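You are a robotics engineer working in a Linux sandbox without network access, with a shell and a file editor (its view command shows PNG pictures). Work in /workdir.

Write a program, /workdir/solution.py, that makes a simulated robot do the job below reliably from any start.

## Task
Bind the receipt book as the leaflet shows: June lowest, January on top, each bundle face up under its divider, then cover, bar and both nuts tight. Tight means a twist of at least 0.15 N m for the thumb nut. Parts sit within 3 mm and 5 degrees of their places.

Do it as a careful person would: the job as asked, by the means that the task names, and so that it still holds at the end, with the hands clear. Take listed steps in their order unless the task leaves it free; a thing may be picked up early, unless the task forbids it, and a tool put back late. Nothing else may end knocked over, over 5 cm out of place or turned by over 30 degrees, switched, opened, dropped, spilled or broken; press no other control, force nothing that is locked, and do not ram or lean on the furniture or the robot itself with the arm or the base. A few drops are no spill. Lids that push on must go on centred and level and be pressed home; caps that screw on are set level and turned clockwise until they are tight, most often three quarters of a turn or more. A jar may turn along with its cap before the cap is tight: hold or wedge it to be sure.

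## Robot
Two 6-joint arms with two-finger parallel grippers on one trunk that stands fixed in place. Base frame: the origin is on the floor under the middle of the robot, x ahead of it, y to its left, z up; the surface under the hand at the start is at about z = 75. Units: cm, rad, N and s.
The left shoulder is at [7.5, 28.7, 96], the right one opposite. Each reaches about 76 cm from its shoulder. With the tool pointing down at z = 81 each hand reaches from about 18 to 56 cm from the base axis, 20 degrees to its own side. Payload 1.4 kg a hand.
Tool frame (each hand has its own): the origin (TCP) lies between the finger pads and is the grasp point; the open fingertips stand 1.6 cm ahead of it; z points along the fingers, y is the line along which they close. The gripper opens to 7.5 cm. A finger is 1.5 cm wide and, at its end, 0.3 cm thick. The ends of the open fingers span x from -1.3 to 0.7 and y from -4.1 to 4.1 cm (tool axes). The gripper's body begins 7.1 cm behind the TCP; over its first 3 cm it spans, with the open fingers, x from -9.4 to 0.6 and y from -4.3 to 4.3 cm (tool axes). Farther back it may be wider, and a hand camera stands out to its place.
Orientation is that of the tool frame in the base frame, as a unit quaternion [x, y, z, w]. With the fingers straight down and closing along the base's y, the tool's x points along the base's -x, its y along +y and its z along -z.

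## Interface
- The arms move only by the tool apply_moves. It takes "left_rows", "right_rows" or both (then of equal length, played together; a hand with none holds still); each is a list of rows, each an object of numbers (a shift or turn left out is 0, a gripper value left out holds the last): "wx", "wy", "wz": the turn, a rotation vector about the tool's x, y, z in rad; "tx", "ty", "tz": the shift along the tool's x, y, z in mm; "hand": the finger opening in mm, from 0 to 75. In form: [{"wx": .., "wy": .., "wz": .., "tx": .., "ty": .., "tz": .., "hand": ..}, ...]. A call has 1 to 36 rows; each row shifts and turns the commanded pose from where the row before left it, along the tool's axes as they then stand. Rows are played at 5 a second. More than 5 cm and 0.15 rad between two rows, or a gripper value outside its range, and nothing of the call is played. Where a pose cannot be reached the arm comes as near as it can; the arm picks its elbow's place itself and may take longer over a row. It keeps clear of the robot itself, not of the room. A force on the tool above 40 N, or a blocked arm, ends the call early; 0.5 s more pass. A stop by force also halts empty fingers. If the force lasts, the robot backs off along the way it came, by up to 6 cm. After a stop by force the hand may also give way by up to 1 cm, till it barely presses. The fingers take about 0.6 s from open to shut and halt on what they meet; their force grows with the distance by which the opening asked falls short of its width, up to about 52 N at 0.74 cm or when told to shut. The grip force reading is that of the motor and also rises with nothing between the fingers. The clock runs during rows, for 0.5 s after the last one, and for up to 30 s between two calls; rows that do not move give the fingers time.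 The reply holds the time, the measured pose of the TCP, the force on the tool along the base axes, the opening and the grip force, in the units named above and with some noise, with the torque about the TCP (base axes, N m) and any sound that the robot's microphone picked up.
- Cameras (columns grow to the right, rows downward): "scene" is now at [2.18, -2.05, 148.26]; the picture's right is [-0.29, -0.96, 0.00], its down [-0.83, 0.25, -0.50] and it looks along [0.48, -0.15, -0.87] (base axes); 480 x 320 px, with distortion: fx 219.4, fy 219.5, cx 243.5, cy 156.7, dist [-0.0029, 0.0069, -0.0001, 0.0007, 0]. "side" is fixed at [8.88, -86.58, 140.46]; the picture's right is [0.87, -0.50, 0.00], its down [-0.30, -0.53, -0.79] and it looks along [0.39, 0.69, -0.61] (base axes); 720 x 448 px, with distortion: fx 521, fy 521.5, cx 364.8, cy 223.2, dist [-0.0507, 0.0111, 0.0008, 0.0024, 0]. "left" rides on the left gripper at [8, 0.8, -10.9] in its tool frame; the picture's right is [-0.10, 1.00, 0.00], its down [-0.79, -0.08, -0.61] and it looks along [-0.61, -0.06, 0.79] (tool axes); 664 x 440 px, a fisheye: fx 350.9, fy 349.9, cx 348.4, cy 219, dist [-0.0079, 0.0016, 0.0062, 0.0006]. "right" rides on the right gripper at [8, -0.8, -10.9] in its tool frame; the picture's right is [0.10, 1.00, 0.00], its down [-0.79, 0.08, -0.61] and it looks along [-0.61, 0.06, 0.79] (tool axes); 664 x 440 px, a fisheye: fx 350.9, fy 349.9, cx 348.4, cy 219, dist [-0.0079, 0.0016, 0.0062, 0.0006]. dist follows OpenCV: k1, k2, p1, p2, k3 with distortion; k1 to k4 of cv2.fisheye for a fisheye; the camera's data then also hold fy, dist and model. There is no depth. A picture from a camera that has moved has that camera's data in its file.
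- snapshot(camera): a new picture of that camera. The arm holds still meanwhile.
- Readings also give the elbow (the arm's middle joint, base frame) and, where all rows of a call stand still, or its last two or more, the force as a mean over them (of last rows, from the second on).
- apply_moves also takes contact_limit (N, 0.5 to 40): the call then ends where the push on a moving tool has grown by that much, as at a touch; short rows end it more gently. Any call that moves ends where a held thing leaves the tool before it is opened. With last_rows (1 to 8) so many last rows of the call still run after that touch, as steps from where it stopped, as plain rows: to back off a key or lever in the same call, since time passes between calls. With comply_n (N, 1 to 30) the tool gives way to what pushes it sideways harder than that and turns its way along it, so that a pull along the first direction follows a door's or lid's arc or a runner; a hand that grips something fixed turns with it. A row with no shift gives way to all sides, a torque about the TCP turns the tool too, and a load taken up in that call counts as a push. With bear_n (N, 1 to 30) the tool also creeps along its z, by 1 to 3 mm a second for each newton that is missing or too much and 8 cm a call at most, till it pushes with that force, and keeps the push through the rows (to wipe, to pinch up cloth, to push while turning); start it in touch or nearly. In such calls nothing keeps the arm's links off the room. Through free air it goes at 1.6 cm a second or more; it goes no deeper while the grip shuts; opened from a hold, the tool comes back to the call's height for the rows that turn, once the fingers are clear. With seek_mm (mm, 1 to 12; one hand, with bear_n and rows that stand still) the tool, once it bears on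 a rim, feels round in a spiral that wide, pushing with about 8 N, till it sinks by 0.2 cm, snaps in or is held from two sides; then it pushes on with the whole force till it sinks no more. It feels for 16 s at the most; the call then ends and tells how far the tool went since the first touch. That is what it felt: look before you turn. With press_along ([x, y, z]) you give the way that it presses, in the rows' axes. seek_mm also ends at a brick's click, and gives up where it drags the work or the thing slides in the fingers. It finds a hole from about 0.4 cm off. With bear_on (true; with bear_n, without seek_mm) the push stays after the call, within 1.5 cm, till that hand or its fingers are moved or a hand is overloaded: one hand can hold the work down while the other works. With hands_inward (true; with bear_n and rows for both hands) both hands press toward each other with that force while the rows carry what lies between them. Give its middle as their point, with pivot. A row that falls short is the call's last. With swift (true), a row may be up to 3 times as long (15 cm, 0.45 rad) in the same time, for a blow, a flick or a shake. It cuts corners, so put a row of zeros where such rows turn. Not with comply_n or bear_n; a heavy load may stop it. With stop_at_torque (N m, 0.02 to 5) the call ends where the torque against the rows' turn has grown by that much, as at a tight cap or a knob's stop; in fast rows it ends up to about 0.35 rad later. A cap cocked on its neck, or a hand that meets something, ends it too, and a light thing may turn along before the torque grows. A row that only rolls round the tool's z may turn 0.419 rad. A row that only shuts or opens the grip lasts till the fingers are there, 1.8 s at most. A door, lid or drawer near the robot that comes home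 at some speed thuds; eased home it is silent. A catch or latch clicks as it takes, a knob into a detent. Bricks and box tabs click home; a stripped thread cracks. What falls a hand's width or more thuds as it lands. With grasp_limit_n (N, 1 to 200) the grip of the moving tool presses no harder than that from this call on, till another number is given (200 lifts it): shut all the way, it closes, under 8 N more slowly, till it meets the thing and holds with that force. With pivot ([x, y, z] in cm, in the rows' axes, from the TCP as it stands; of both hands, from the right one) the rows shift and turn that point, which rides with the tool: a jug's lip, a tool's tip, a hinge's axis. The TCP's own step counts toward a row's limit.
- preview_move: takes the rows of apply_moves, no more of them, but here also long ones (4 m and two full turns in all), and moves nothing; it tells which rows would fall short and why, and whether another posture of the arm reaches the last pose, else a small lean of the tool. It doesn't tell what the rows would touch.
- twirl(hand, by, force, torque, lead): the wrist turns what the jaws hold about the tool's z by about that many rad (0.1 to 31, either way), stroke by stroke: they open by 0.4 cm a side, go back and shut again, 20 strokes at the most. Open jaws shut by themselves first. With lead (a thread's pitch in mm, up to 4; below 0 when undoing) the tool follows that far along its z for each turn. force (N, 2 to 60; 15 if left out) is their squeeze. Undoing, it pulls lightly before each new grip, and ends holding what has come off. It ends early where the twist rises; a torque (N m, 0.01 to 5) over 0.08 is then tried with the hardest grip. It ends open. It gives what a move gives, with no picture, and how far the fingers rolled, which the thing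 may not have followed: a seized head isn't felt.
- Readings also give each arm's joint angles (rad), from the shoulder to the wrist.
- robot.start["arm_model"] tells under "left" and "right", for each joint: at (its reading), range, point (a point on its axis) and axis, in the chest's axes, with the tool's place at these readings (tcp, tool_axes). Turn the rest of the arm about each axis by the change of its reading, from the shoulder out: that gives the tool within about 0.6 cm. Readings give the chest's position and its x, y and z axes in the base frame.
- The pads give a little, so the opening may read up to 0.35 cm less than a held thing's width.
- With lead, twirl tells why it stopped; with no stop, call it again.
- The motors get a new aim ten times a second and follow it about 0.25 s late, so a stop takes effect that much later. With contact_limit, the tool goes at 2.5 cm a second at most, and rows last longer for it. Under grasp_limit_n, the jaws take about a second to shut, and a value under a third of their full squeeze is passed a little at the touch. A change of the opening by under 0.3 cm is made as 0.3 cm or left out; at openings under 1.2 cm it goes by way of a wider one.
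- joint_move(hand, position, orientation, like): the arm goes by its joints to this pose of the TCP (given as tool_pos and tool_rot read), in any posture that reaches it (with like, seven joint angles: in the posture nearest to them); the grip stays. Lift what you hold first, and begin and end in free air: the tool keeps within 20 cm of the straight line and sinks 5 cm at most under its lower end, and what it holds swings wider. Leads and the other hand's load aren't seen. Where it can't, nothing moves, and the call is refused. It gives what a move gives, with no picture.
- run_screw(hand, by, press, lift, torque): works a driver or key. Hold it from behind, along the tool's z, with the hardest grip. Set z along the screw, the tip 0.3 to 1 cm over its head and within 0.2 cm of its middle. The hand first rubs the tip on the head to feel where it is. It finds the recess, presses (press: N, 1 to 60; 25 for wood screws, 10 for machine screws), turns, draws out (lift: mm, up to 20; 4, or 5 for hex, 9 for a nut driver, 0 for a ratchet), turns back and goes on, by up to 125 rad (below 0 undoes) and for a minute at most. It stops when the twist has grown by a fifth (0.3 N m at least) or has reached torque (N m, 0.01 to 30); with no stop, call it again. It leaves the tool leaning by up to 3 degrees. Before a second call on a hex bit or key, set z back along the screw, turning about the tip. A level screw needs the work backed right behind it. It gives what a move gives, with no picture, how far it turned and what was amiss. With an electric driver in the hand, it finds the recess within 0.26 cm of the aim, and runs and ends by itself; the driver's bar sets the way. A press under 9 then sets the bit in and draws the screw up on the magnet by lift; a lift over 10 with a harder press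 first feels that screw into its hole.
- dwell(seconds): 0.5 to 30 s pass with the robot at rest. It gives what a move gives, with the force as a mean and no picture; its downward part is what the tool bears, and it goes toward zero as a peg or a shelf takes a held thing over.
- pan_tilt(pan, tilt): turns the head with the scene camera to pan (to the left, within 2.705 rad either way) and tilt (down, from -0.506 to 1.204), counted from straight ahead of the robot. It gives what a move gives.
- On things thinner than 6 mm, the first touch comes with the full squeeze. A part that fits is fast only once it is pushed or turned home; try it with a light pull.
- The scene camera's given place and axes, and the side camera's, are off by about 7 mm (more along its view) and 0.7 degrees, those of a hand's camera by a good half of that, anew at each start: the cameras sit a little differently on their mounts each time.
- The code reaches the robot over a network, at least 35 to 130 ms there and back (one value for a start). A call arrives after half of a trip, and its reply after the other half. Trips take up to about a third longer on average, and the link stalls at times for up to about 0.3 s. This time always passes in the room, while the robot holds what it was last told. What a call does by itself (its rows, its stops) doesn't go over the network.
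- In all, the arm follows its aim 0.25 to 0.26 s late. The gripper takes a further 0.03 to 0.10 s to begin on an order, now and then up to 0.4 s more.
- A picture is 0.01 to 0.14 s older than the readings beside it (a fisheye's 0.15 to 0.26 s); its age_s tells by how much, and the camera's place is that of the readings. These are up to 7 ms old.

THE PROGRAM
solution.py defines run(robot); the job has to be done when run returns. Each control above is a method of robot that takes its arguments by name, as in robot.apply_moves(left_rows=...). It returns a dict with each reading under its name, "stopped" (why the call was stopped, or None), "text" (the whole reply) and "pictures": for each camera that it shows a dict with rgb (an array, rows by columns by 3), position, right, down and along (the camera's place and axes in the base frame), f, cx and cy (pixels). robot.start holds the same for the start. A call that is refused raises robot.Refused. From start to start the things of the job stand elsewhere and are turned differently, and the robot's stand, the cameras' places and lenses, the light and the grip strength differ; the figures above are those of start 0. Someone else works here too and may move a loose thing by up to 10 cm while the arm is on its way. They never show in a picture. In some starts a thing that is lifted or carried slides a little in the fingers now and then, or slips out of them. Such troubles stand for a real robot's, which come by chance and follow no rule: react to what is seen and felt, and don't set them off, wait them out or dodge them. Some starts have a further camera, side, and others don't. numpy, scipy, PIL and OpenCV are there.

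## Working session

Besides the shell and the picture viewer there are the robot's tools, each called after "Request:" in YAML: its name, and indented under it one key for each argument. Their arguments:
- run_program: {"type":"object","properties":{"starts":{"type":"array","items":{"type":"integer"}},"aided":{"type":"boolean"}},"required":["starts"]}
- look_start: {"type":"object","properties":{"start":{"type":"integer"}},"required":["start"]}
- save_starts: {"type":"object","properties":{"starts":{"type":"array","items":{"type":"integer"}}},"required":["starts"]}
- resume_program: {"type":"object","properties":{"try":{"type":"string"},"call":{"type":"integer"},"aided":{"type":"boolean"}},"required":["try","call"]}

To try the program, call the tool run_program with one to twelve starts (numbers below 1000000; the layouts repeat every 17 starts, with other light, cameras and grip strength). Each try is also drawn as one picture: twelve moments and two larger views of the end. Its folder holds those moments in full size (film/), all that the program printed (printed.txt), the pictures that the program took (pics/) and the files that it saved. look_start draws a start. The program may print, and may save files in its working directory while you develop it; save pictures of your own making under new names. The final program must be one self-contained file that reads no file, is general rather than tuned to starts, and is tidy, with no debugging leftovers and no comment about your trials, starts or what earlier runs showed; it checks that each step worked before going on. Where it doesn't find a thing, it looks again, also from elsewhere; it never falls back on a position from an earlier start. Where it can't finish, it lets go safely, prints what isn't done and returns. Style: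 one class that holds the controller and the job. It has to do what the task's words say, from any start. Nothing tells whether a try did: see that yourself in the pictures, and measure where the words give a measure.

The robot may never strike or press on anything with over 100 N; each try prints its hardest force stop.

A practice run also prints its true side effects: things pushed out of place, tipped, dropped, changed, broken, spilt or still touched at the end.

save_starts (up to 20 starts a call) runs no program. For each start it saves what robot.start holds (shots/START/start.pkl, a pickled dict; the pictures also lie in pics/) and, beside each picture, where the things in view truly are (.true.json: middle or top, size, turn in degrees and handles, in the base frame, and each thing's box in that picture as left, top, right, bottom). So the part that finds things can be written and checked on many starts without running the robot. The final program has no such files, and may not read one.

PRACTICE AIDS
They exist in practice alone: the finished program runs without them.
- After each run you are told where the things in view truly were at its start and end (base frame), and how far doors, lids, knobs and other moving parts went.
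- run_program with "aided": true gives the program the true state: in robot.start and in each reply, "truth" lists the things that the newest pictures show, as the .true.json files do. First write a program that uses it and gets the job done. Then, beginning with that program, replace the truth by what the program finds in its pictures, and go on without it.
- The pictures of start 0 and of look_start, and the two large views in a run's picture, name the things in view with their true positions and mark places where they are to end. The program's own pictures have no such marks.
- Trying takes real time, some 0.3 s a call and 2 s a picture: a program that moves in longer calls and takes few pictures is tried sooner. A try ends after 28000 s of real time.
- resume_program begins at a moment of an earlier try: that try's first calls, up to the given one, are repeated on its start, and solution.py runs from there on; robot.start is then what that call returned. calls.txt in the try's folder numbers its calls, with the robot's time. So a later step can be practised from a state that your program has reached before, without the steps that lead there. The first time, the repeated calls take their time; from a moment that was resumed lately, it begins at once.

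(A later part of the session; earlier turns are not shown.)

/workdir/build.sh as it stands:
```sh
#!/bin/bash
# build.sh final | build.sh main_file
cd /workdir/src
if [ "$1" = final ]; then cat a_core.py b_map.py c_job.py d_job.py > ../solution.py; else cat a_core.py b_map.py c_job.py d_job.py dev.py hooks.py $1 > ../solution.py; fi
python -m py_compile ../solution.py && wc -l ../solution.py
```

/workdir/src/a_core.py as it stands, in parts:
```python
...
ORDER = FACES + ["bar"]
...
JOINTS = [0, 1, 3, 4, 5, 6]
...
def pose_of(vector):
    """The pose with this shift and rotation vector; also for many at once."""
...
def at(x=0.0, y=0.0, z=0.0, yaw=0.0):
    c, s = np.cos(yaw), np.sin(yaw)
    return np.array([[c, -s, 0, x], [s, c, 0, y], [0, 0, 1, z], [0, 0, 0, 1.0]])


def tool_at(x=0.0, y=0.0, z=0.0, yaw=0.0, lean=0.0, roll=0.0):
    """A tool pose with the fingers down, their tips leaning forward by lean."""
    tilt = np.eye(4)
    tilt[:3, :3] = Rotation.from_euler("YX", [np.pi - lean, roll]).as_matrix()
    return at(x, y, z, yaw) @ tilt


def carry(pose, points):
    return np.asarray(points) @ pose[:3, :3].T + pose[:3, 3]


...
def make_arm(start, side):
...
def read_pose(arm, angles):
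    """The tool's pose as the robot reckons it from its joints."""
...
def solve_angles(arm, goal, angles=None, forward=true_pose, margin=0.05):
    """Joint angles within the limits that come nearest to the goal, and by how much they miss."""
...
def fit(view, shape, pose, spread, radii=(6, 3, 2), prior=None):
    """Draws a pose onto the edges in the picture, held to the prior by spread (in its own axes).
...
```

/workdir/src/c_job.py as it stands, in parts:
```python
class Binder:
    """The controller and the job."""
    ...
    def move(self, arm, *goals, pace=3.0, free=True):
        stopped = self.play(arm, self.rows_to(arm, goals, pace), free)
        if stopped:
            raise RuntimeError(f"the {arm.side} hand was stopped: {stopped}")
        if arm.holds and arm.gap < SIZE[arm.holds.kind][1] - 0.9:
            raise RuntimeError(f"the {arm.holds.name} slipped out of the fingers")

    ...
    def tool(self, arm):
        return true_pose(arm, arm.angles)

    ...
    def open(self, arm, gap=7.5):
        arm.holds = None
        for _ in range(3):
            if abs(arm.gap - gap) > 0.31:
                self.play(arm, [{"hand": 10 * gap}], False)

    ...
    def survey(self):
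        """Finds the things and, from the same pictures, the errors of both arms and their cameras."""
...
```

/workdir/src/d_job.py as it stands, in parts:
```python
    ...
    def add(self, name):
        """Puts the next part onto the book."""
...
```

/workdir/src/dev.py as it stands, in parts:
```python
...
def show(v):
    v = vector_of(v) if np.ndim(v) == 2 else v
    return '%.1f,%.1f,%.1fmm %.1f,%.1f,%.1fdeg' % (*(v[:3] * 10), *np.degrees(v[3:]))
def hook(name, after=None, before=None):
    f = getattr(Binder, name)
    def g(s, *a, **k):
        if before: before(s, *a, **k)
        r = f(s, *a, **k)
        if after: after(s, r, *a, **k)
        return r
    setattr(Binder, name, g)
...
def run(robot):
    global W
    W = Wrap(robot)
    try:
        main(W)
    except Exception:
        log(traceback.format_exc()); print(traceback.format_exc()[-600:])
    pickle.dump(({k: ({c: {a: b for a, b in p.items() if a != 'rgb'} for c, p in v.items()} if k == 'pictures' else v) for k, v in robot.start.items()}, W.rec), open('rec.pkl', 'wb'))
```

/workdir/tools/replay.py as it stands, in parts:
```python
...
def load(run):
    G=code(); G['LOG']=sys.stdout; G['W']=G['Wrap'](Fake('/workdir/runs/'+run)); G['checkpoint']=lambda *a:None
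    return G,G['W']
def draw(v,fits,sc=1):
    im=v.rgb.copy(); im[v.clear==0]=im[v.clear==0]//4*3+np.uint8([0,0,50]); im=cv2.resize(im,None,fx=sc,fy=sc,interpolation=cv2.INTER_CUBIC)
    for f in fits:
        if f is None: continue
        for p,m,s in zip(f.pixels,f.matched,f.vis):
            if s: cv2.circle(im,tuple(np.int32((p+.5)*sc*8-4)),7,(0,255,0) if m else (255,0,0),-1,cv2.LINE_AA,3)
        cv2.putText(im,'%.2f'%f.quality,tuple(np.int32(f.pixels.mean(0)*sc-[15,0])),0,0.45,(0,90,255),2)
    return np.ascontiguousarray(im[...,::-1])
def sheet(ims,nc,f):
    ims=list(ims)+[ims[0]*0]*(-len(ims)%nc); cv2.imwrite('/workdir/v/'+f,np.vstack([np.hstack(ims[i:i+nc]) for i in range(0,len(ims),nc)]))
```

Request:
run_program:
  starts: [2,7,0,13]
  aided: true

```text
start 2: the program ran to its end; ended at 148 s after 99 calls; force stops 0; side effects: none; picture: runs/009_start2/film.png
truly, at the start (base frame, cm): posted back board middle [40.5, -7.0, 79.7], turned -90.0 degrees; purple receipt bundle middle [28.0, 13.9, 77.1], turned -90.0 degrees; purple divider middle [44.6, -28.3, 76.8], turned -90.0 degrees; blue receipt bundle middle [44.4, 5.4, 77.1], turned -90.0 degrees; blue divider middle [28.2, -19.9, 76.8], turned -90.0 degrees; green receipt bundle middle [28.0, 22.3, 77.1], turned -90.0 degrees; green divider middle [44.6, -36.7, 76.8], turned -90.0 degrees; yellow receipt bundle middle [44.4, 22.2, 77.1], turned -90.0 degrees; yellow divider middle [28.2, -36.7, 76.8], turned -90.0 degrees; orange receipt bundle middle [28.0, 5.5, 77.1], turned -90.0 degrees; orange divider middle [44.6, -19.9, 76.8], turned -90.0 degrees; pink receipt bundle middle [44.4, 13.8, 77.1], turned -90.0 degrees; pink divider middle [28.2, -28.3, 76.8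], turned -90.0 degrees; book cover middle [45.2, -45.1, 76.9], turned -90.0 degrees; press bar middle [28.8, -45.1, 76.9], turned -90.0 degrees; thumb nut middle [31.3, 30.7, 76.6], turned -90.0 degrees
truly, at the end (base frame, cm): posted back board middle [40.5, -7.0, 79.7], turned -90.0 degrees; purple receipt bundle middle [28.0, 13.7, 77.1], turned -90.0 degrees; purple divider middle [44.6, -28.3, 76.8], turned -90.0 degrees; blue receipt bundle middle [44.4, 5.4, 77.1], turned -90.0 degrees; blue divider middle [28.2, -19.9, 76.8], turned -90.0 degrees; green receipt bundle middle [28.0, 22.3, 77.1], turned -90.0 degrees; green divider middle [44.6, -36.7, 76.8], turned -90.0 degrees; yellow receipt bundle middle [44.4, 22.2, 77.1], turned -90.0 degrees; yellow divider middle [28.2, -36.7, 76.8], turned -90.0 degrees; orange receipt bundle middle [28.0, 5.5, 77.1], turned -90.0 degrees; orange divider middle [44.6, -19.9, 76.8], turned -90.0 degrees; pink receipt bundle middle [44.4, 13.8, 77.1], turned -90.0 degrees; pink divider middle [28.2, -28.3, 76.8], turned -90.0 degrees; book cover middle [45.2, -45.1, 76.9], turned -90.0 degrees; press bar middle [28.8, -45.1, 76.9], turned -90.0 degrees; thumb nut middle [31.3, 30.7, 76.6], turned -90.0 degrees
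ution.py", line 998, in g
    r = f(s, *a, **k)
  File "solution.py", line 942, in add
    self.pick(arm, thing, grip)
    ~~~~~~~~~^^^^^^^^^^^^^^^^^^
  File "solution.py", line 998, in g
    r = f(s, *a, **k)
  File "solution.py", line 831, in pick
    self.move(arm, at(z=4.0) @ goal, pace=1.0)
    ~~~~~~~~~^^^^^^^^^^^^^^^^^^^^^^^^^^^^^^^^^
  File "solution.py", line 598, in move
    raise RuntimeError(f"the {arm.side} hand was stopped: {stopped}")
RuntimeError: the right hand was stopped: stopped in row 5 (right hand): the held thing left the tool; the commanded pose is now the measured one

start 7: the program ran to its end; ended at 144 s after 95 calls; force stops 0; side effects: none; picture: runs/009_start7/film.png
truly, at the start (base frame, cm): posted back board middle [35.5, -2.0, 79.7], turned -90.0 degrees; purple receipt bundle middle [23.6, 18.7, 77.1], turned -90.0 degrees; purple divider middle [39.6, -23.3, 76.8], turned -90.0 degrees; blue receipt bundle middle [39.9, 10.2, 77.1], turned -90.0 degrees; blue divider middle [23.2, -14.9, 76.8], turned -90.0 degrees; green receipt bundle middle [23.6, 27.1, 77.1], turned -90.0 degrees; green divider middle [39.6, -31.7, 76.8], turned -90.0 degrees; yellow receipt bundle middle [40.0, 27.0, 77.1], turned -90.0 degrees; yellow divider middle [23.2, -31.7, 76.8], turned -90.0 degrees; orange receipt bundle middle [23.5, 10.3, 77.1], turned -90.0 degrees; orange divider middle [39.6, -14.9, 76.8], turned -90.0 degrees; pink receipt bundle middle [40.0, 18.6, 77.1], turned -90.0 degrees; pink divider middle [23.2, -23.3, 76.8], turned -90.0 degrees; book cover middle [40.2, -40.1, 76.9], turned -90.0 degrees; press bar middle [23.8, -40.1, 76.9], turned -90.0 degrees; thumb nut middle [26.9, 35.5, 76.6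], turned -90.0 degrees
truly, at the end (base frame, cm): posted back board middle [35.5, -2.0, 79.7], turned -90.0 degrees; purple receipt bundle middle [23.6, 18.7, 77.1], turned -90.0 degrees; purple divider middle [39.6, -23.3, 76.8], turned -90.0 degrees; blue receipt bundle middle [39.9, 10.2, 77.1], turned -90.0 degrees; blue divider middle [23.2, -14.9, 76.8], turned -90.0 degrees; green receipt bundle middle [23.6, 27.1, 77.1], turned -90.0 degrees; green divider middle [39.6, -31.7, 76.8], turned -90.0 degrees; yellow receipt bundle middle [40.0, 27.0, 77.1], turned -90.0 degrees; yellow divider middle [23.2, -31.7, 76.8], turned -90.0 degrees; orange receipt bundle middle [23.5, 10.3, 77.1], turned -90.0 degrees; orange divider middle [39.6, -14.9, 76.8], turned -90.0 degrees; pink receipt bundle middle [40.0, 18.6, 77.1], turned -90.0 degrees; pink divider middle [23.2, -23.3, 76.8], turned -90.0 degrees; book cover middle [40.2, -40.1, 76.9], turned -90.0 degrees; press bar middle [23.8, -40.1, 76.9], turned -90.0 degrees; thumb nut middle [26.9, 35.5, 76.6], turned -90.0 degrees
Traceback (most recent call last):
  File "solution.py", line 1017, in run
    main(W)
    ~~~~^^^
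  File "solution.py", line 1037, in main
    for n in ORDER: b.add(n)
                    ~~~~~^^^
  File "solution.py", line 998, in g
    r = f(s, *a, **k)
  File "solution.py", line 932, in add
    self.search(thing)
    ~~~~~~~~~~~^^^^^^^
  File "solution.py", line 998, in g
    r = f(s, *a, **k)
  File "solution.py", line 775, in search
    raise LookupError(f"the {thing.name} was not found")
LookupError: the June bundle was not found

start 0: the program ran to its end; ended at 125 s after 100 calls; force stops 0; side effects: none; picture: runs/009_start0/film.png
truly, at the start (base frame, cm): posted back board middle [50.5, -12.0, 79.7], turned -90.0 degrees; purple receipt bundle middle [39.2, 9.9, 77.1], turned -93.0 degrees; purple divider middle [54.6, -33.3, 76.8], turned -90.0 degrees; blue receipt bundle middle [55.1, 0.7, 77.1], turned -93.0 degrees; blue divider middle [38.2, -24.9, 76.8], turned -90.0 degrees; green receipt bundle middle [39.6, 18.3, 77.1], turned -93.0 degrees; green divider middle [54.6, -41.7, 76.8], turned -90.0 degrees; yellow receipt bundle middle [56.0, 17.4, 77.1], turned -93.0 degrees; yellow divider middle [38.2, -41.7, 76.8], turned -90.0 degrees; orange receipt bundle middle [38.8, 1.5, 77.1], turned -93.0 degrees; orange divider middle [54.6, -24.9, 76.8], turned -90.0 degrees; pink receipt bundle middle [55.5, 9.1, 77.1], turned -93.0 degrees; pink divider middle [38.2, -33.3, 76.8], turned -90.0 degrees; book cover middle [55.2, -50.1, 76.9], turned -90.0 degrees; press bar middle [38.8, -50.1, 76.9], turned -90.0 degrees; thumb nut middle [43.2, 26.5, 76.6], turned -93.0 degrees
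truly, at the end (base frame, cm): posted back board middle [50.6, -12.0, 79.7], turned -90.0 degrees; purple receipt bundle middle [51.2, -11.9, 76.2], turned -90.0 degrees; purple divider middle [54.6, -33.3, 76.8], turned -90.0 degrees; blue receipt bundle middle [55.1, 0.7, 77.1], turned -93.0 degrees; blue divider middle [38.2, -24.9, 76.8], turned -90.0 degrees; green receipt bundle middle [39.6, 18.3, 77.1], turned -93.0 degrees; green divider middle [54.6, -41.7, 76.8], turned -90.0 degrees; yellow receipt bundle middle [56.0, 17.4, 77.1], turned -93.0 degrees; yellow divider middle [38.2, -41.7, 76.8], turned -90.0 degrees; orange receipt bundle middle [38.7, 1.5, 77.1], turned -93.0 degrees; orange divider middle [54.6, -24.9, 76.8], turned -90.0 degrees; pink receipt bundle middle [55.5, 9.1, 77.1], turned -93.0 degrees; pink divider middle [38.2, -33.3, 76.8], turned -90.0 degrees; book cover middle [55.2, -50.1, 76.9], turned -90.0 degrees; press bar middle [38.8, -50.1, 76.9], turned -90.0 degrees; thumb nut middle [43.2, 26.5, 76.6], turned -93.0 degrees
 call last):
  File "solution.py", line 1017, in run
    main(W)
    ~~~~^^^
  File "solution.py", line 1037, in main
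    for n in ORDER: b.add(n)
                    ~~~~~^^^
  File "solution.py", line 998, in g
    r = f(s, *a, **k)
  File "solution.py", line 949, in add
    self.lay_on_stack(arm)
    ~~~~~~~~~~~~~~~~~^^^^^
  File "solution.py", line 926, in lay_on_stack
    self.look_at_book(arm, arm.grip)
    ~~~~~~~~~~~~~~~~~^^^^^^^^^^^^^^^
  File "solution.py", line 887, in look_at_book
    raise RuntimeError("the book is not as it was left")
RuntimeError: the book is not as it was left

start 13: the program ran to its end; ended at 276 s after 226 calls; force stops 0; side effects: book bundle green is still touched; picture: runs/009_start13/film.png
truly, at the start (base frame, cm): posted back board middle [45.5, -2.0, 79.7], turned -90.0 degrees; purple receipt bundle middle [34.9, 19.3, 77.1], turned -91.0 degrees; purple divider middle [49.6, -23.3, 76.8], turned -90.0 degrees; blue receipt bundle middle [51.2, 10.7, 77.1], turned -91.0 degrees; blue divider middle [33.2, -14.9, 76.8], turned -90.0 degrees; green receipt bundle middle [35.0, 27.7, 77.1], turned -91.0 degrees; green divider middle [49.6, -31.7, 76.8], turned -90.0 degrees; yellow receipt bundle middle [51.4, 27.5, 77.1], turned -91.0 degrees; yellow divider middle [33.2, -31.7, 76.8], turned -90.0 degrees; orange receipt bundle middle [34.8, 10.9, 77.1], turned -91.0 degrees; orange divider middle [49.6, -14.9, 76.8], turned -90.0 degrees; pink receipt bundle middle [51.3, 19.1, 77.1], turned -91.0 degrees; pink divider middle [33.2, -23.3, 76.8], turned -90.0 degrees; book cover middle [50.2, -40.1, 76.9], turned -90.0 degrees; press bar middle [33.8, -40.1, 76.9], turned -90.0 degrees; thumb nut middle [57.3, 35.3, 76.6], turned 128.0 degrees
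truly, at the end (base frame, cm): posted back board middle [45.5, -2.0, 79.7], turned -90.0 degrees; purple receipt bundle middle [46.1, -1.9, 76.2], turned -90.0 degrees; purple divider middle [45.3, -1.9, 76.8], turned -89.0 degrees; blue receipt bundle middle [45.9, -2.0, 77.3], turned -90.0 degrees; blue divider middle [45.3, -1.9, 77.9], turned -89.0 degrees; green receipt bundle middle [46.1, -2.3, 84.8], turned -89.0 degrees; green divider middle [49.6, -31.7, 76.8], turned -90.0 degrees; yellow receipt bundle middle [51.4, 27.5, 77.1], turned -91.0 degrees; yellow divider middle [33.2, -31.7, 76.8], turned -90.0 degrees; orange receipt bundle middle [34.8, 10.9, 77.1], turned -91.0 degrees; orange divider middle [49.6, -14.9, 76.8], turned -90.0 degrees; pink receipt bundle middle [51.3, 19.1, 77.1], turned -91.0 degrees; pink divider middle [33.2, -23.3, 76.8], turned -90.0 degrees; book cover middle [50.2, -40.1, 76.9], turned -90.0 degrees; press bar middle [33.8, -40.1, 76.9], turned -90.0 degrees; thumb nut middle [57.3, 35.3, 76.6], turned 128.0 degrees
[fit(view, shape, book @ at(x, y), spread, (3, 2), book) for x in (-0.1, 0.1) for y in (-0.12, 0, 0.12)]
            ~~~^^^^^^^^^^^^^^^^^^^^^^^^^^^^^^^^^^^^^^^^^^^^^^^^^^^^
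  File "solution.py", line 417, in fit
    model = np.vstack([group for _, group in groups])
    return _nx.concatenate(arrs, 0, dtype=dtype, casting=casting)
           ~~~~~~~~~~~~~~~^^^^^^^^^^^^^^^^^^^^^^^^^^^^^^^^^^^^^^^
ValueError: need at least one array to concatenate
```

```bash
cd /workdir; sed -i 's/print(traceback.format_exc()\[-600:\])/print(traceback.format_exc().splitlines()[-1])/' src/dev.py; for s in 2 7 0 13; do echo == $s; grep '^\[' runs/009_start$s/log.txt | grep -v errors/ | cut -c1-170 ; done
```

```text
== 2
[56 72] missing ['June bundle', 'April bundle', 'cover', 'bar']
[56 72] gauge err 20.1,6.8,-0.2mm -0.2,-0.1,0.4deg wrong [('January bundle', 'err -30.7,-12.2,0.7mm 0.2,0.2,-1.4deg'), ('March bundle', 'err -28.8,-12.6,0.8mm 0.2,0.1,-1.
[84 127]    searched June bundle 296.8,143.0,779.8mm -0.2,0.7,1.1deg
[84 127] == June bundle right lean 12 
[87 132]    book right top q 0.92 w 0.87 posts q 0.62 w 0.55 top-in-book -0.3,-0.3,-0.3mm -0.3,-1.0,-0.2deg | 431.1,-62.6,756.5mm -0.1,-0.0,0.5deg
[90 136]    inspect True -0.1,2.4,-2.1mm 0.2,-0.7,-1.0deg
[98 145]    shut 5.77 13.7
[99 148]   ! apply_moves stopped in row 5 (right hand): the held thing left the tool; the commanded pose is now the measured one [('stopped in row 5 (right hand)', 'the h
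[99 148] Traceback (most recent call last):
== 7
[56 73] missing ['June bundle', 'May divider', 'April bundle', 'March divider', 'February bundle', 'January divider', 'cover', 'bar']
[56 73] gauge err 2.3,0.2,0.0mm -0.2,-0.1,-0.3deg wrong []
[95 144] Traceback (most recent call last):
== 0
[56 67] missing ['bar']
[56 67] gauge err 21.5,-2.9,0.0mm -0.2,-0.1,-0.6deg wrong [('April bundle', 'err -3.0,-3.7,1.7mm 0.2,0.1,0.6deg')]
[56 67] == June bundle right lean 16 
[60 84]    book right top q 0.84 w 0.58 posts q 0.73 w 0.55 top-in-book 0.4,-0.6,-0.1mm 0.0,-0.2,-0.2deg | 533.5,-121.7,755.8mm -0.1,-0.0,-0.3deg
[63 87]    inspect True 1.3,3.0,-0.4mm 0.1,-0.1,-0.3deg
[71 97]    shut 5.77 15.2
[75 102]    held 0.1,0.6,2.3mm 0.0,-0.5,0.3deg gap 5.77
[82 109]    settled in 5 3.9,-0.9,3.9mm -0.1,0.5,-0.0deg
[86 112]    held -0.1,0.6,2.5mm 0.1,-0.3,0.3deg gap 5.77
[86 112]    holes [-0.1  -0.06 -1.36 -0.1  -0.09 -1.41] posts q 0.50 -0.4,0.1,0.3mm 0.0,-0.0,-0.2deg
[94 121]    book NOT SEEN
[97 123]    book NOT SEEN
[100 125]    book NOT SEEN
[100 125] Traceback (most recent call last):
== 13
[56 69] missing ['cover', 'bar']
[56 69] gauge err 1.4,-1.9,-0.1mm -0.3,-0.1,-0.2deg wrong []
[56 69] == June bundle left lean 16 
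[59 80]    book left top q 0.88 w 0.83 posts q 0.90 w 0.85 top-in-book 0.9,-0.5,0.1mm 0.0,0.0,0.0deg | 463.2,-21.6,756.1mm -0.1,-0.0,0.1deg
[62 83]    inspect True 1.8,-0.1,0.4mm 0.1,-0.1,0.0deg
[66 89]    shut 5.77 14.8
[70 94]    held 4.1,-0.3,2.3mm -0.8,-0.5,-0.4deg gap 5.77
[80 103]    settled in 5 0.3,-0.3,1.1mm 0.1,-0.3,-0.1deg
[84 106]    held 3.9,-0.4,2.5mm -0.3,-0.5,-0.4deg gap 5.77
[84 106]    holes [-0.12  0.09 -1.58 -0.12  0.06 -1.66] posts q 0.79 0.4,-0.1,0.3mm 0.0,0.0,-0.5deg
[92 116]    book left top q 0.90 w 0.83 posts q 0.75 w 0.75 top-in-book 1.3,0.4,9.5mm -0.4,0.2,-0.1deg | 461.1,-21.7,758.8mm -0.1,-0.0,0.3deg
[92 116] == June divider right lean 12 
[96 124]    book right top q 0.89 w 0.75 posts q 0.65 w 0.60 top-in-book 0.8,0.2,9.2mm -0.2,0.5,-0.2deg | 460.2,-21.2,760.6mm -0.0,-0.0,0.4deg
[99 127]    inspect True -0.1,1.3,0.4mm 0.0,-0.0,0.0deg
[103 133]    shut 5.77 6.3
[107 138]    held 0.7,0.5,2.6mm -0.2,-0.5,0.1deg gap 5.77
[117 146]    settled in 5 0.6,-0.6,-0.7mm -0.1,-0.2,-0.2deg
[121 150]    held 0.4,0.5,2.8mm -0.5,-1.4,0.0deg gap 5.77
[121 150]    holes [-0.05  0.07 -1.71 -0.05  0.05 -1.53] posts q 0.64 -0.2,0.3,-0.7mm -0.0,0.0,-0.2deg
[128 158]    book right top q 0.81 w 0.67 posts q 0.78 w 0.65 top-in-book -0.1,0.3,11.1mm -0.2,0.3,0.2deg | 460.8,-20.8,759.0mm -0.0,0.0,0.4deg
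[128 158] == May bundle left lean 16 
[132 166]    book left top q 0.88 w 0.75 posts q 0.93 w 0.85 top-in-book -0.0,0.2,11.0mm -0.3,0.5,0.0deg | 462.1,-21.6,757.4mm 0.0,0.0,0.5deg
[135 169]    inspect True -0.1,-0.1,-0.1mm -0.1,0.0,-0.1deg
[139 175]    shut 5.77 15.0
[143 180]    held 0.6,-0.3,4.7mm -0.6,-0.3,-0.0deg gap 5.77
[151 187]    settled in 5 -1.0,2.0,3.3mm -0.2,-0.4,-0.4deg
[155 191]    held 0.7,-0.4,4.6mm -0.4,-0.3,-0.0deg gap 5.77
[155 191]    holes [-0.22 -0.1  -1.29 -0.22 -0.12 -1.33] posts q 0.70 -0.5,0.0,-0.1mm -0.0,-0.0,-0.1deg
[163 200]    book left top q 0.94 w 0.83 posts q 0.80 w 0.80 top-in-book -0.2,-0.1,20.2mm -0.2,0.3,-0.0deg | 460.4,-21.7,759.5mm -0.0,0.0,0.3deg
[163 200] == May divider right lean 12 
[167 208]    book right top q 0.91 w 0.83 posts q 0.70 w 0.70 top-in-book -0.6,-0.5,19.9mm -0.5,0.5,-0.2deg | 459.9,-21.2,760.2mm -0.0,0.0,0.4deg
[170 211]    inspect True 1.5,-0.3,0.7mm -0.1,-0.1,-0.1deg
[174 217]    shut 5.77 5.6
[178 221]    held 0.8,0.6,3.1mm 0.0,-0.7,0.3deg gap 5.77
[188 230]    settled in 5 -2.4,-1.1,-2.1mm 0.1,-0.2,0.0deg
[192 234]    held 0.7,0.6,3.2mm 0.2,-1.3,0.3deg gap 5.77
[192 234]    holes [ 0.1   0.09 -1.57  0.1   0.08 -1.46] posts q 0.75 0.1,0.1,-0.5mm 0.0,0.0,0.2deg
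[199 242]    book right top q 0.87 w 0.75 posts q 0.80 w 0.75 top-in-book -0.9,0.0,22.0mm 0.0,0.6,0.0deg | 460.6,-22.1,760.3mm -0.0,0.0,0.3deg
[199 242] == April bundle left lean 16 
[203 250]    book left top q 0.89 w 0.75 posts q 0.82 w 0.80 top-in-book -0.5,0.5,22.1mm -0.2,0.6,-0.2deg | 460.1,-22.1,759.4mm -0.0,0.0,0.6deg
[206 254]    inspect True 1.9,0.8,0.0mm -0.0,-0.1,-0.1deg
[210 259]    shut 5.77 14.6
[214 265]    held 3.2,-0.3,1.7mm -1.2,-0.9,-0.5deg gap 5.77
[222 272]    settled in 3 0.1,0.3,0.2mm -0.1,0.1,0.0deg
[226 275]    held 2.9,-0.4,1.8mm -0.2,-0.1,-0.5deg gap 5.77
[226 275] Traceback (most recent call last):
```

```bash
cd /workdir/tools; cat > t6.py <<'E'
from off import *
def series(run,h):
    st,rec=pickle.load(open('/workdir/runs/%s/rec.pkl'%run,'rb')); arm=make_arm(st,h); C=arm.home.copy(); qc=arm.zero; out=[]
    for n,(k,kw,d) in enumerate(rec,1):
        if k!='apply_moves' or h+'_rows' not in kw: continue
        Q=[]
        for r in kw[h+'_rows']:
            C=C@pose_of([r.get(a,0)/10 for a in('tx','ty','tz')]+[r.get(a,0) for a in('wx','wy','wz')]); qc=solve_angles(arm,C,qc,read_pose,-.1)[0]; Q.append(qc)
        q=np.array(d[h+'_joint angles'])[JOINTS]; P=read_pose(arm,q); P[:3,3]=d[h+'_tool_pos']; q2=solve_angles(arm,P,q,read_pose,-.1)[0]
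        out.append((n,np.array(Q),q,q2,d))
        if d['stopped'] or any('reach' in k or 'short' in k for k in d): C=P
    return out
if __name__=='__main__':
  np.set_printoptions(precision=1,formatter={'float':lambda x:'%6.1f'%x})
  for run,h,a,b in(('009_start13','right',177,192),('009_start13','left',142,155),('009_start0','right',74,86)):
    S=[s for s in series(run,h) if a<=s[0]<=b]; q0=S[-4][3]
    for n,Q,q,q2,d in S: print(n,'%2d'%len(Q),(Q[-1]-q0)*1e3,(q2-q0)*1e3,(Q[-1]-q2)*1e3)
    print()
E
python t6.py
```

```text
177  1 [  10.8  -13.3  -16.0   21.1    4.5    4.0] [  10.2    3.7  -45.1   31.4    0.0    0.2] [   0.5  -17.0   29.1  -10.4    4.5    3.8]
179  2 [  -0.6  -30.2   37.5  -13.0   -5.1    4.7] [   4.2   -7.4   18.8   -8.3   -2.8    1.2] [  -4.8  -22.8   18.7   -4.8   -2.3    3.5]
180  1 [  -1.8  -15.4   12.4    5.4   -6.4    6.6] [   0.3   -3.4    9.0    1.4   -4.9    2.3] [  -2.1  -12.0    3.3    4.0   -1.5    4.2]
181  1 [   8.8  -17.0    6.0    6.9    0.8    7.3] [   6.3    0.2  -28.5   23.2   -0.1    6.4] [   2.5  -17.2   34.4  -16.3    0.9    0.9]
182  2 [   9.5  -30.3   46.1  -20.9   -8.2   -4.1] [   9.8   -5.3   11.4   -1.1   -5.0    3.8] [  -0.3  -25.0   34.7  -19.8   -3.2   -7.8]
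183  1 [  -1.3  -17.6   28.3   -9.6   -0.3   -6.4] [   5.1   -6.7   20.1   -6.4   -1.0   -1.9] [  -6.5  -10.9    8.2   -3.1    0.7   -4.6]
184  1 [  -3.4  -13.2   22.5  -20.6   -8.8    4.9] [   2.2   -7.1   20.3  -13.0   -4.8    3.2] [  -5.6   -6.1    2.2   -7.5   -4.0    1.8]
185  1 [   4.3   -8.5   16.5  -10.1   -2.7    4.3] [   5.2   -5.3    9.9   -3.5   -3.0    2.2] [  -0.9   -3.1    6.7   -6.7    0.2    2.1]
186  1 [   6.7   -5.4   29.9  -24.1   -2.0    5.7] [   7.6   -5.3   25.3  -19.9   -2.9    5.6] [  -0.9   -0.1    4.6   -4.1    0.9    0.0]
187  1 [   1.4   -2.4    9.9   -6.8   -0.9   -4.9] [   7.2   -4.9   23.3  -14.4   -3.0    0.2] [  -5.8    2.5  -13.4    7.6    2.1   -5.1]
188  1 [  -4.4    0.1    0.9   -2.4   -0.5    4.4] [   0.0    0.0    0.0    0.0    0.0    0.0] [  -4.4    0.1    0.9   -2.4   -0.5    4.4]
189  7 [   6.8    0.8   44.7  -43.2  -10.0    7.7] [   7.3    4.6   29.1  -31.7   -8.0    5.3] [  -0.4   -3.9   15.6  -11.6   -2.0    2.4]
190  4 [   7.1    8.1   79.1  -84.9   -9.6    8.0] [   7.0    8.1   66.6  -77.7   -6.0    5.0] [   0.1    0.1   12.4   -7.2   -3.6    3.0]
191  1 [   7.1    8.1   79.1  -84.9   -9.6    8.0] [   6.9    7.8   67.5  -78.3   -6.0    4.9] [   0.3    0.3   11.6   -6.5   -3.6    3.1]

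142  1 [   5.3    0.1  -77.5   67.6   -8.8    3.4] [  -0.1   -8.3  -66.3   65.6  -18.0   -2.1] [   5.3    8.4  -11.2    2.0    9.2    5.4]
144  3 [   8.2   16.4  -43.8   32.8    0.8   -4.7] [   6.9    6.8  -25.8   24.2    0.2   -2.1] [   1.2    9.6  -18.0    8.6    0.6   -2.6]
145  2 [  -3.6   17.6  -67.9   53.5  -12.7   -7.5] [  -1.0   17.3  -51.2   43.9   -9.0   -5.0] [  -2.5    0.4  -16.7    9.5   -3.7   -2.4]
146  1 [  -1.3   -2.6  -48.5   39.6   -4.7    0.3] [  -1.0   13.1  -49.4   42.3   -7.0   -0.0] [  -0.3  -15.7    0.8   -2.8    2.3    0.3]
147  2 [   6.0   -8.2  -25.1   20.3   -4.0   -9.3] [   2.7   -3.1  -16.0   17.9   -7.3   -9.3] [   3.3   -5.1   -9.1    2.5    3.3   -0.0]
148  1 [   6.6   13.4  -44.1   32.9   -3.1    3.9] [   5.3    2.9  -29.4   27.4   -5.1   -0.7] [   1.3   10.5  -14.7    5.6    2.1    4.6]
149  2 [  -3.4   18.0  -31.7   21.3  -11.3   -5.9] [  -1.2   13.0  -25.3   20.2   -9.0   -2.2] [  -2.2    4.9   -6.4    1.1   -2.2   -3.7]
150  1 [   1.2    1.4  -37.8   31.6   -3.2   -7.7] [  -0.8   15.2  -47.9   39.6   -9.2   -7.8] [   2.1  -13.8   10.1   -8.0    6.0    0.1]
151  1 [   7.3   -6.3  -10.4    7.7   -0.4    4.0] [   0.0    0.0    0.0    0.0    0.0    0.0] [   7.3   -6.3  -10.4    7.7   -0.4    4.0]
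152  4 [  10.8   12.0  -10.9    4.9  -13.7   -6.3] [   5.3    7.9   -1.4    3.4  -11.1   -2.7] [   5.5    4.2   -9.5    1.6   -2.5   -3.6]
153  4 [  11.1   14.8   32.1  -40.2  -13.1   -3.4] [   8.0    9.0   33.2  -32.9   -8.8   -1.0] [   3.2    5.8   -1.0   -7.3   -4.3   -2.3]
154  1 [  11.1   14.8   32.1  -40.2  -13.1   -3.4] [   7.7    9.0   32.7  -32.6   -8.9   -1.3] [   3.4    5.8   -0.6   -7.6   -4.2   -2.1]

74  1 [   0.5   -4.1  -67.6   41.9   -0.6  -11.1] [   4.6   -1.6  -79.1   56.6    6.8   -4.4] [  -4.1   -2.5   11.6  -14.7   -7.3   -6.7]
76  3 [  -3.4    1.4  -19.4   14.9   -0.7    1.7] [  -0.6   -5.7  -15.1   13.8   -0.1   -0.5] [  -2.8    7.0   -4.2    1.1   -0.7    2.2]
77  1 [   6.4    7.9  -47.7   33.7   11.0    4.6] [   4.4    3.6  -40.5   30.8    9.7    2.4] [   1.9    4.4   -7.3    2.9    1.3    2.2]
78  2 [   7.2   -2.7  -21.5    7.9    0.6    4.5] [   6.5    2.4  -35.4   20.0    1.9    5.5] [   0.7   -5.1   13.9  -12.0   -1.3   -1.0]
79  2 [  -2.1   -3.0   -9.4    0.4   10.4   -6.5] [   0.1    1.5   -6.0    2.4    6.7   -2.9] [  -2.3   -4.5   -3.4   -2.0    3.7   -3.6]
80  2 [   7.0    5.2  -35.6   17.9    6.9    5.2] [   5.6    4.0  -36.4   19.3    6.8    2.6] [   1.4    1.2    0.7   -1.4    0.2    2.6]
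81  2 [   3.6   -5.0  -13.5    3.6    1.8    3.7] [   5.3    3.0  -35.0   18.9    6.9    3.3] [  -1.6   -8.0   21.4  -15.3   -5.0    0.4]
82  2 [  -2.9   -5.6   -1.8   -2.8   -0.3   -4.1] [   0.0    0.0    0.0    0.0    0.0    0.0] [  -2.9   -5.6   -1.8   -2.8   -0.3   -4.1]
83  3 [   6.4   11.1  -14.2  -13.5   11.4    4.0] [   4.3   14.0  -23.7   10.6    6.7   -1.7] [   2.1   -2.9    9.6  -24.2    4.7    5.7]
84  4 [   6.5   19.1   28.2  -54.7   11.4    4.9] [   5.4   14.8   19.5  -36.3    8.9    5.4] [   1.1    4.3    8.7  -18.4    2.5   -0.4]
85  1 [   6.5   19.1   28.2  -54.7   11.4    4.9] [   5.4   14.8   19.5  -36.3    8.9    5.4] [   1.1    4.3    8.7  -18.4    2.5   -0.4]
```

```bash
cd /workdir/tools; cat > t7.py <<'E'
from t6 import *
np.set_printoptions(precision=1,formatter={'float':lambda x:'%5.1f'%x})
for run,h,a,b in(('009_start13','right',175,196),('009_start0','right',74,86)):
    st,rec=pickle.load(open('/workdir/runs/%s/rec.pkl'%run,'rb')); arm=make_arm(st,h)
    S=[s for s in series(run,h) if a<=s[0]<=b]; q0=S[-4][2]; F=inv(at(*read_pose(arm,q0)[:3,3],q0[0])); print(q0.round(2).tolist())
    for n,Q,q,q2,d in S:
        c=carry(F,read_pose(arm,Q[-1])[:3,3])*10; r=carry(F,d[h+'_tool_pos'])*10
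        print(n,'%2d'%len(Q),c,r,'r-c',r-c,'fk-r',carry(F,read_pose(arm,q)[:3,3])*10-r,((q-q0)*1e3)[1:4],d['time_s'])
E
python t7.py
```

```text
[0.6, 0.97, 1.07, 0.95, 1.68, 0.62]
175  5 [-171.3 -41.8  15.2] [-173.2 -40.7  11.7] r-c [ -1.9   1.0  -3.5] fk-r [  0.3   0.2   0.1] [-646.0 1040.0 -418.0] 218.3
176  9 [  1.3   1.7  65.7] [  4.3   2.1  65.0] r-c [  3.0   0.5  -0.7] fk-r [ -0.2   0.1  -0.4] [-52.0 -162.0 191.0] 220.7
177  1 [  1.3   1.7  65.7] [  4.4   2.0  65.2] r-c [  3.1   0.4  -0.5] fk-r [ -0.4   0.1  -0.6] [-52.0 -162.0 191.0] 221.4
179  2 [ -2.4  -2.2  60.0] [ -1.0  -0.4  54.2] r-c [  1.4   1.8  -5.8] fk-r [ -0.0  -0.3   0.2] [-61.0 -105.0 156.0] 222.5
180  1 [ -1.7  -2.5  59.5] [ -1.2  -1.9  54.8] r-c [  0.6   0.6  -4.7] fk-r [ -0.4   0.1  -0.1] [-59.0 -110.0 163.0] 223.2
181  1 [ -0.4   1.4  61.9] [  2.8   0.3  62.6] r-c [  3.2  -1.1   0.8] fk-r [ -0.5   0.6  -0.2] [-56.0 -146.0 184.0] 224.0
182  2 [ -3.0   2.8  58.0] [ -1.0   2.7  55.1] r-c [  2.0  -0.1  -2.8] fk-r [ -0.4   0.4   0.0] [-61.0 -108.0 161.0] 225.2
183  1 [ -2.3  -3.8  56.5] [ -2.0  -0.4  53.5] r-c [  0.4   3.4  -3.0] fk-r [ -0.1   0.2   0.3] [-61.0 -103.0 158.0] 225.9
184  1 [  1.7  -3.0  56.1] [ -0.2  -1.0  53.7] r-c [ -1.9   2.0  -2.4] fk-r [  0.3  -0.3  -0.2] [-59.0 -105.0 151.0] 226.7
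185  1 [  0.2  -0.3  55.3] [ -0.0   0.1  55.5] r-c [ -0.3   0.4   0.2] fk-r [  0.1   0.2   0.0] [-58.0 -115.0 161.0] 227.5
186  1 [ -0.2   0.8  50.5] [  0.0   1.4  51.6] r-c [  0.2   0.6   1.1] fk-r [  0.1  -0.0  -0.1] [-58.0 -99.0 144.0] 228.2
187  1 [  0.3  -2.3  54.2] [ -1.0   1.0  51.9] r-c [ -1.3   3.3  -2.2] fk-r [ -0.1   0.2   0.0] [-59.0 -99.0 149.0] 229.1
188  1 [  1.6  -4.9  55.3] [  1.1  -3.0  55.5] r-c [ -0.5   1.9   0.3] fk-r [ -0.1   0.3   0.4] [-54.0 -124.0 165.0] 229.9
189  7 [ -0.0   2.3  44.0] [  0.8   2.1  46.1] r-c [  0.9  -0.2   2.1] fk-r [ -0.6   0.1  -0.9] [-52.0 -85.0 126.0] 231.8
190  4 [ -0.2   2.4  32.0] [  1.5   1.6  35.1] r-c [  1.6  -0.8   3.1] fk-r [  0.1   0.3  -0.1] [-45.0 -57.0  86.0] 233.2
191  1 [ -0.2   2.4  32.0] [  1.4   1.5  35.0] r-c [  1.6  -0.8   3.0] fk-r [  0.1   0.3  -0.0] [-45.0 -57.0  86.0] 234.0
193  7 [ -0.3   0.5  -1.8] [  0.2   0.6   0.3] r-c [  0.5   0.1   2.1] fk-r [ -0.2  -0.6  -0.3] [  0.0   0.0   0.0] 236.3
194  3 [ -0.6   0.4  -8.4] [  0.6   1.0  -6.0] r-c [  1.2   0.7   2.5] fk-r [  0.2  -0.5   0.1] [  7.0  11.0 -22.0] 237.4
195  1 [ -0.6   0.4  -8.4] [  0.2   1.0  -6.8] r-c [  0.8   0.7   1.7] fk-r [ -0.2  -0.5  -0.1] [  9.0  11.0 -20.0] 238.4
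196  6 [  1.5  -2.0  63.6] [  1.2  -1.0  57.6] r-c [ -0.3   1.1  -6.0] fk-r [ -0.3  -0.2  -0.3] [-39.0 -157.0 194.0] 240.2
[0.36, 0.91, 1.01, 1.05, 1.63, 0.33]
74  1 [  7.7   0.5  19.1] [  6.9   1.5  20.8] r-c [ -0.8   1.1   1.7] fk-r [ -0.6   0.1  -0.3] [ -5.0 -72.0  53.0] 101.9
76  3 [  1.5  -0.8   4.4] [  1.3   0.3   6.5] r-c [ -0.2   1.2   2.2] fk-r [  0.1  -0.3  -0.2] [ -5.0 -16.0  14.0] 103.1
77  1 [  3.7   2.0   8.4] [  2.9   1.2   8.6] r-c [ -0.8  -0.8   0.2] fk-r [ -0.1   0.2   0.3] [  3.0 -41.0  32.0] 103.9
78  2 [  4.2   4.1   6.8] [  4.4   3.7   7.9] r-c [  0.2  -0.5   1.1] fk-r [  0.1  -0.4   0.0] [  3.0 -37.0  21.0] 104.8
79  2 [  2.7  -2.4   3.8] [  0.9  -0.6   0.9] r-c [ -1.8   1.9  -2.9] fk-r [  0.0   0.3  -0.3] [  2.0  -6.0   2.0] 105.8
80  2 [  4.7   3.0   6.7] [  4.6   2.3   7.4] r-c [ -0.1  -0.7   0.7] fk-r [ -0.2   0.1   0.5] [  3.0 -37.0  21.0] 106.8
81  2 [  3.3   2.2   5.8] [  4.4   2.1   7.5] r-c [  1.1  -0.1   1.7] fk-r [ -0.2  -0.2   0.4] [  2.0 -35.0  20.0] 107.7
82  2 [  1.8  -0.9   3.2] [  0.0   0.6   0.1] r-c [ -1.7   1.5  -3.0] fk-r [ -0.0  -0.6  -0.1] [  0.0   0.0   0.0] 108.7
83  3 [  6.0   2.0  -1.4] [  2.3   1.5  -0.4] r-c [ -3.7  -0.5   1.0] fk-r [ -0.4   0.3  -0.1] [ 12.0 -20.0   9.0] 109.8
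84  4 [  3.4   2.0 -15.7] [  1.9   1.9 -11.6] r-c [ -1.5  -0.1   4.2] fk-r [ -0.1  -0.3   0.1] [ 14.0  20.0 -36.0] 111.2
85  1 [  3.4   2.0 -15.7] [  1.9   1.9 -11.6] r-c [ -1.5  -0.1   4.2] fk-r [ -0.1  -0.3   0.1] [ 14.0  20.0 -36.0] 111.9
```

```bash
cd /workdir; cat > src/m_id.py <<'E'
def main(W):
    b = Binder(W)
    L, R = b.arms
    b.move(L, tool_at(38, 16, 90, 0, .2)); b.move(R, tool_at(50, -8, 89, 0, .2))
    rng = np.random.default_rng(0); c = np.zeros(3)
    def go(tag, path, still=0):
        nonlocal c
        rows = []
        for p in path:
            d = tool_at(lean=.2)[:3, :3].T @ (np.array(p) - c); c = np.array(p, float); rows.append(dict(tx=float(d[0]), ty=float(d[1]), tz=float(d[2])))
        r = W.apply_moves(left_rows=rows + [{}] * still, right_rows=rows + [{}] * still)
        D.append((tag, c, np.array(r['left_tool_pos']) * 10, np.array(r['right_tool_pos']) * 10, r['left_joint angles'], r['right_joint angles']))
    D = []
    for k in range(6): go('still', [c])
    for k in range(12): go('tiny', [c + [0, 0, 0.02 * (-1) ** k]])
    for k in range(20): go('down', [c - [0, 0, .7]])
    for k in range(20): go('up', [c + [0, 0, .7]])
    for k in range(24): go('rand', [[0, 0, rng.uniform(-4, 4)]])
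    for k in range(10):
        go('x', [[0, 0, 12]]); go('slow', [[0, 0, z] for z in (9, 6, 4, 3, 2, 1, 0)])
    for k in range(10):
        go('x', [[0, 0, 12]]); go('fast', [[0, 0, 0]])
    for k in range(10):
        go('x', [[0, 0, 12]]); go('dither', [[z * .7, z * .7, z] for z in (-6, 5, -4, 3, -2, 1, 0)])
    pickle.dump(D, open('id.pkl', 'wb'))
E
./build.sh m_id.py
```

```text
1059 ../solution.py
```

Request:
run_program:
  starts: [13]
  aided: true

```text
start 13: the program ran to its end; ended at 138 s after 144 calls; force stops 0; side effects: none; picture: runs/010_start13/film.png
truly, at the start (base frame, cm): posted back board middle [45.5, -2.0, 79.7], turned -90.0 degrees; purple receipt bundle middle [34.9, 19.3, 77.1], turned -91.0 degrees; purple divider middle [49.6, -23.3, 76.8], turned -90.0 degrees; blue receipt bundle middle [51.2, 10.7, 77.1], turned -91.0 degrees; blue divider middle [33.2, -14.9, 76.8], turned -90.0 degrees; green receipt bundle middle [35.0, 27.7, 77.1], turned -91.0 degrees; green divider middle [49.6, -31.7, 76.8], turned -90.0 degrees; yellow receipt bundle middle [51.4, 27.5, 77.1], turned -91.0 degrees; yellow divider middle [33.2, -31.7, 76.8], turned -90.0 degrees; orange receipt bundle middle [34.8, 10.9, 77.1], turned -91.0 degrees; orange divider middle [49.6, -14.9, 76.8], turned -90.0 degrees; pink receipt bundle middle [51.3, 19.1, 77.1], turned -91.0 degrees; pink divider middle [33.2, -23.3, 76.8], turned -90.0 degrees; book cover middle [50.2, -40.1, 76.9], turned -90.0 degrees; press bar middle [33.8, -40.1, 76.9], turned -90.0 degrees; thumb nut middle [57.3, 35.3, 76.6], turned 128.0 degrees
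truly, at the end (base frame, cm): posted back board middle [45.5, -2.0, 79.7], turned -90.0 degrees; purple receipt bundle middle [34.9, 19.3, 77.1], turned -91.0 degrees; purple divider middle [49.6, -23.3, 76.8], turned -90.0 degrees; blue receipt bundle middle [51.2, 10.7, 77.1], turned -91.0 degrees; blue divider middle [33.2, -14.9, 76.8], turned -90.0 degrees; green receipt bundle middle [35.0, 27.7, 77.1], turned -91.0 degrees; green divider middle [49.6, -31.7, 76.8], turned -90.0 degrees; yellow receipt bundle middle [51.4, 27.5, 77.1], turned -91.0 degrees; yellow divider middle [33.2, -31.7, 76.8], turned -90.0 degrees; orange receipt bundle middle [34.8, 10.9, 77.1], turned -91.0 degrees; orange divider middle [49.6, -14.9, 76.8], turned -90.0 degrees; pink receipt bundle middle [51.3, 19.1, 77.1], turned -91.0 degrees; pink divider middle [33.2, -23.3, 76.8], turned -90.0 degrees; book cover middle [50.2, -40.1, 76.9], turned -90.0 degrees; press bar middle [33.8, -40.1, 76.9], turned -90.0 degrees; thumb nut middle [57.3, 35.3, 76.6], turned 128.0 degrees
```

```bash
cd /workdir; python - <<'E'
import pickle,numpy as np
D=pickle.load(open('runs/010_start13/id.pkl','rb'))
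f=lambda a:' '.join('%.1f'%x for x in a)
for tag in('still','tiny','down','up','rand','slow','fast','dither'):
    E=[d for d in D if d[0]==tag]
    if tag=='rand': print('cmd',f([d[1][2] for d in E]))
    for i,h in((2,'L'),(3,'R')):
        e=np.array([d[i]-d[1]-D[0][i] for d in E]); print(tag,h,'z:',f(e[:,2]),'| sd xy',f(e[:,:2].std(0)))
    if tag in('tiny','down'):
        for j in(1,3): print('    R q',j,[round((d[5][j]-D[0][5][j])*1e3) for d in E])
E
```

```text
still L z: 0.0 0.0 -0.1 -0.1 -0.1 -0.2 | sd xy 0.0 0.0
still R z: 0.0 0.0 0.0 0.0 0.0 0.0 | sd xy 0.0 0.0
tiny L z: -0.2 -0.2 -0.2 -0.3 -0.3 -0.3 -0.4 -0.4 -0.4 -0.2 -0.3 -0.3 | sd xy 0.1 0.1
tiny R z: -0.0 0.0 -0.0 0.0 -0.0 0.0 -0.0 0.0 -0.0 0.0 -0.0 0.0 | sd xy 0.1 0.1
    R q 1 [0, 0, 0, 0, 0, 0, 0, 0, 0, 0, 0, 0]
    R q 3 [0, 0, 0, 0, 0, 0, 0, 0, 0, 0, 0, 0]
down L z: -0.3 0.5 0.8 0.2 -0.6 -0.7 -1.3 -1.0 -0.6 -0.7 -0.9 -0.1 -0.3 -0.7 -1.0 -1.2 -1.1 -0.4 -0.6 -0.7 | sd xy 1.2 0.6
down R z: 0.6 0.9 -0.9 -0.7 0.1 -2.5 -2.2 -3.1 -2.8 -2.6 -2.7 -2.6 -1.9 -3.0 -2.5 -2.5 -1.8 -1.2 -0.5 -1.4 | sd xy 0.5 0.9
    R q 1 [0, 1, 0, 1, 1, 0, 0, -9, -7, -7, -7, -9, -9, -9, -9, -9, -9, -9, -9, -9]
    R q 3 [0, -2, 12, 10, 10, 28, 28, 49, 51, 52, 54, 59, 59, 68, 66, 71, 71, 70, 71, 78]
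up L z: -1.4 -2.0 -2.7 -3.4 -4.1 -4.2 -4.0 -4.7 -5.4 -5.9 -6.5 -6.8 -7.6 -7.5 -7.8 -6.9 -7.1 -6.3 -6.3 -6.7 | sd xy 0.8 0.5
up R z: -2.3 -2.9 -3.3 -4.1 -3.6 -4.1 -4.2 -2.5 -2.0 -2.5 -3.4 -4.6 -5.0 -2.8 -3.8 -4.5 -3.7 -0.3 -0.8 -1.4 | sd xy 0.4 0.4
cmd 1.1 -1.8 -3.7 -3.9 2.5 3.3 0.9 1.8 0.3 3.5 2.5 -4.0 2.9 -3.7 1.8 -2.6 2.9 0.3 -1.6 -0.6 -3.8 -3.0 1.4 1.2
rand L z: -6.6 -4.1 -2.3 -3.1 -7.3 -8.3 -6.5 -7.1 -5.7 -6.7 -5.6 -0.3 -6.6 -1.6 -6.5 -2.4 -6.7 -4.2 -2.4 -3.3 -1.8 -2.5 -5.5 -5.4 | sd xy 1.2 0.6
rand R z: -1.3 1.0 -0.5 -0.2 -2.9 -1.8 0.5 -0.2 -1.6 -4.1 -3.2 -3.2 -1.6 3.0 -2.2 -3.1 -4.9 -2.6 -1.0 -2.3 0.2 -0.9 0.8 1.8 | sd xy 0.8 0.6
slow L z: -0.4 -1.3 0.6 -0.6 0.3 -1.9 -1.6 -0.8 -1.2 -1.1 | sd xy 0.5 0.4
slow R z: -2.7 -2.5 -2.0 0.6 0.8 -2.8 -4.4 -2.9 -1.5 -0.8 | sd xy 0.5 0.5
fast L z: 0.2 -0.8 -0.9 -2.3 -2.0 -0.6 -0.1 0.7 -0.1 1.0 | sd xy 0.8 0.4
fast R z: -2.5 -0.1 -0.3 -2.2 -2.4 3.1 1.8 -4.2 -4.1 0.3 | sd xy 1.1 0.7
dither L z: -0.8 -2.2 -2.0 -2.2 -3.5 -2.0 -1.7 -1.8 -2.5 -1.7 | sd xy 0.9 1.1
dither R z: 0.7 -1.5 -0.4 1.8 0.0 -1.8 -0.7 -0.9 -1.8 0.5 | sd xy 0.6 0.3
```

```bash
cd /workdir/tools; rm -f ../v/a.png; cat > t8.py <<'E'
from replay import *
G,W=load('009_start13'); globals().update({k:v for k,v in G.items() if k[0]!='_'}); G['log']=lambda *a:0
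ims=[]
def mv(s,r,arm,*g,**k):
    if 214<=W.n<=226: print(W.n,show(inv(s.things['board'].pose)@s.tool(arm)@inv(arm.grip)),arm.lag*1e3)
hook('move',mv)
def held(s,v,arm):
    if W.n>=214:
        B=s.things['board'].pose; print('held',show(inv(B)@arm.holds.pose))
        ims.append(draw(v,[fit(v,'bundle',arm.holds.pose,[.001]*6,(2,)),fit(v,'posts',B,[.0001]*6,(2,))],2)[40:640,300:1100])
hook('look_at_held',held)
def bk(s,r,arm,v):
    if W.n>=199: ims.append(draw(v,s.dbg,2)[40:640,300:1100])
hook('see_book',bk)
b=Binder(W); b.survey()
try:
    for n in ORDER: b.add(n)
except Exception as e: print(e)
sheet(ims,2,'a.png')
E
python t8.py
```

```text
Traceback (most recent call last):
  File "/workdir/tools/t8.py", line 2, in <module>
    G,W=load('009_start13'); globals().update({k:v for k,v in G.items() if k[0]!='_'}); G['log']=lambda *a:0
        ~~~~^^^^^^^^^^^^^^^
  File "/workdir/tools/replay.py", line 30, in load
    G=code(); G['LOG']=sys.stdout; G['W']=G['Wrap'](Fake('/workdir/runs/'+run)); G['checkpoint']=lambda *a:None
  File "/workdir/tools/replay.py", line 6, in code
    p='/workdir/src/%s.py'%f; exec(compile(open(p).read(),p,'exec'),G)
                                   ~~~~~~~^^^^^^^^^^^^^^^^^^^^^^^^^
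  File "/workdir/src/d_job.py", line 2
    def recognise(self, view, thing, found):
IndentationError: unexpected indent
```

View /workdir/v/a.png

```text
The path /workdir/v/a.png does not exist. Please provide a valid path.
```

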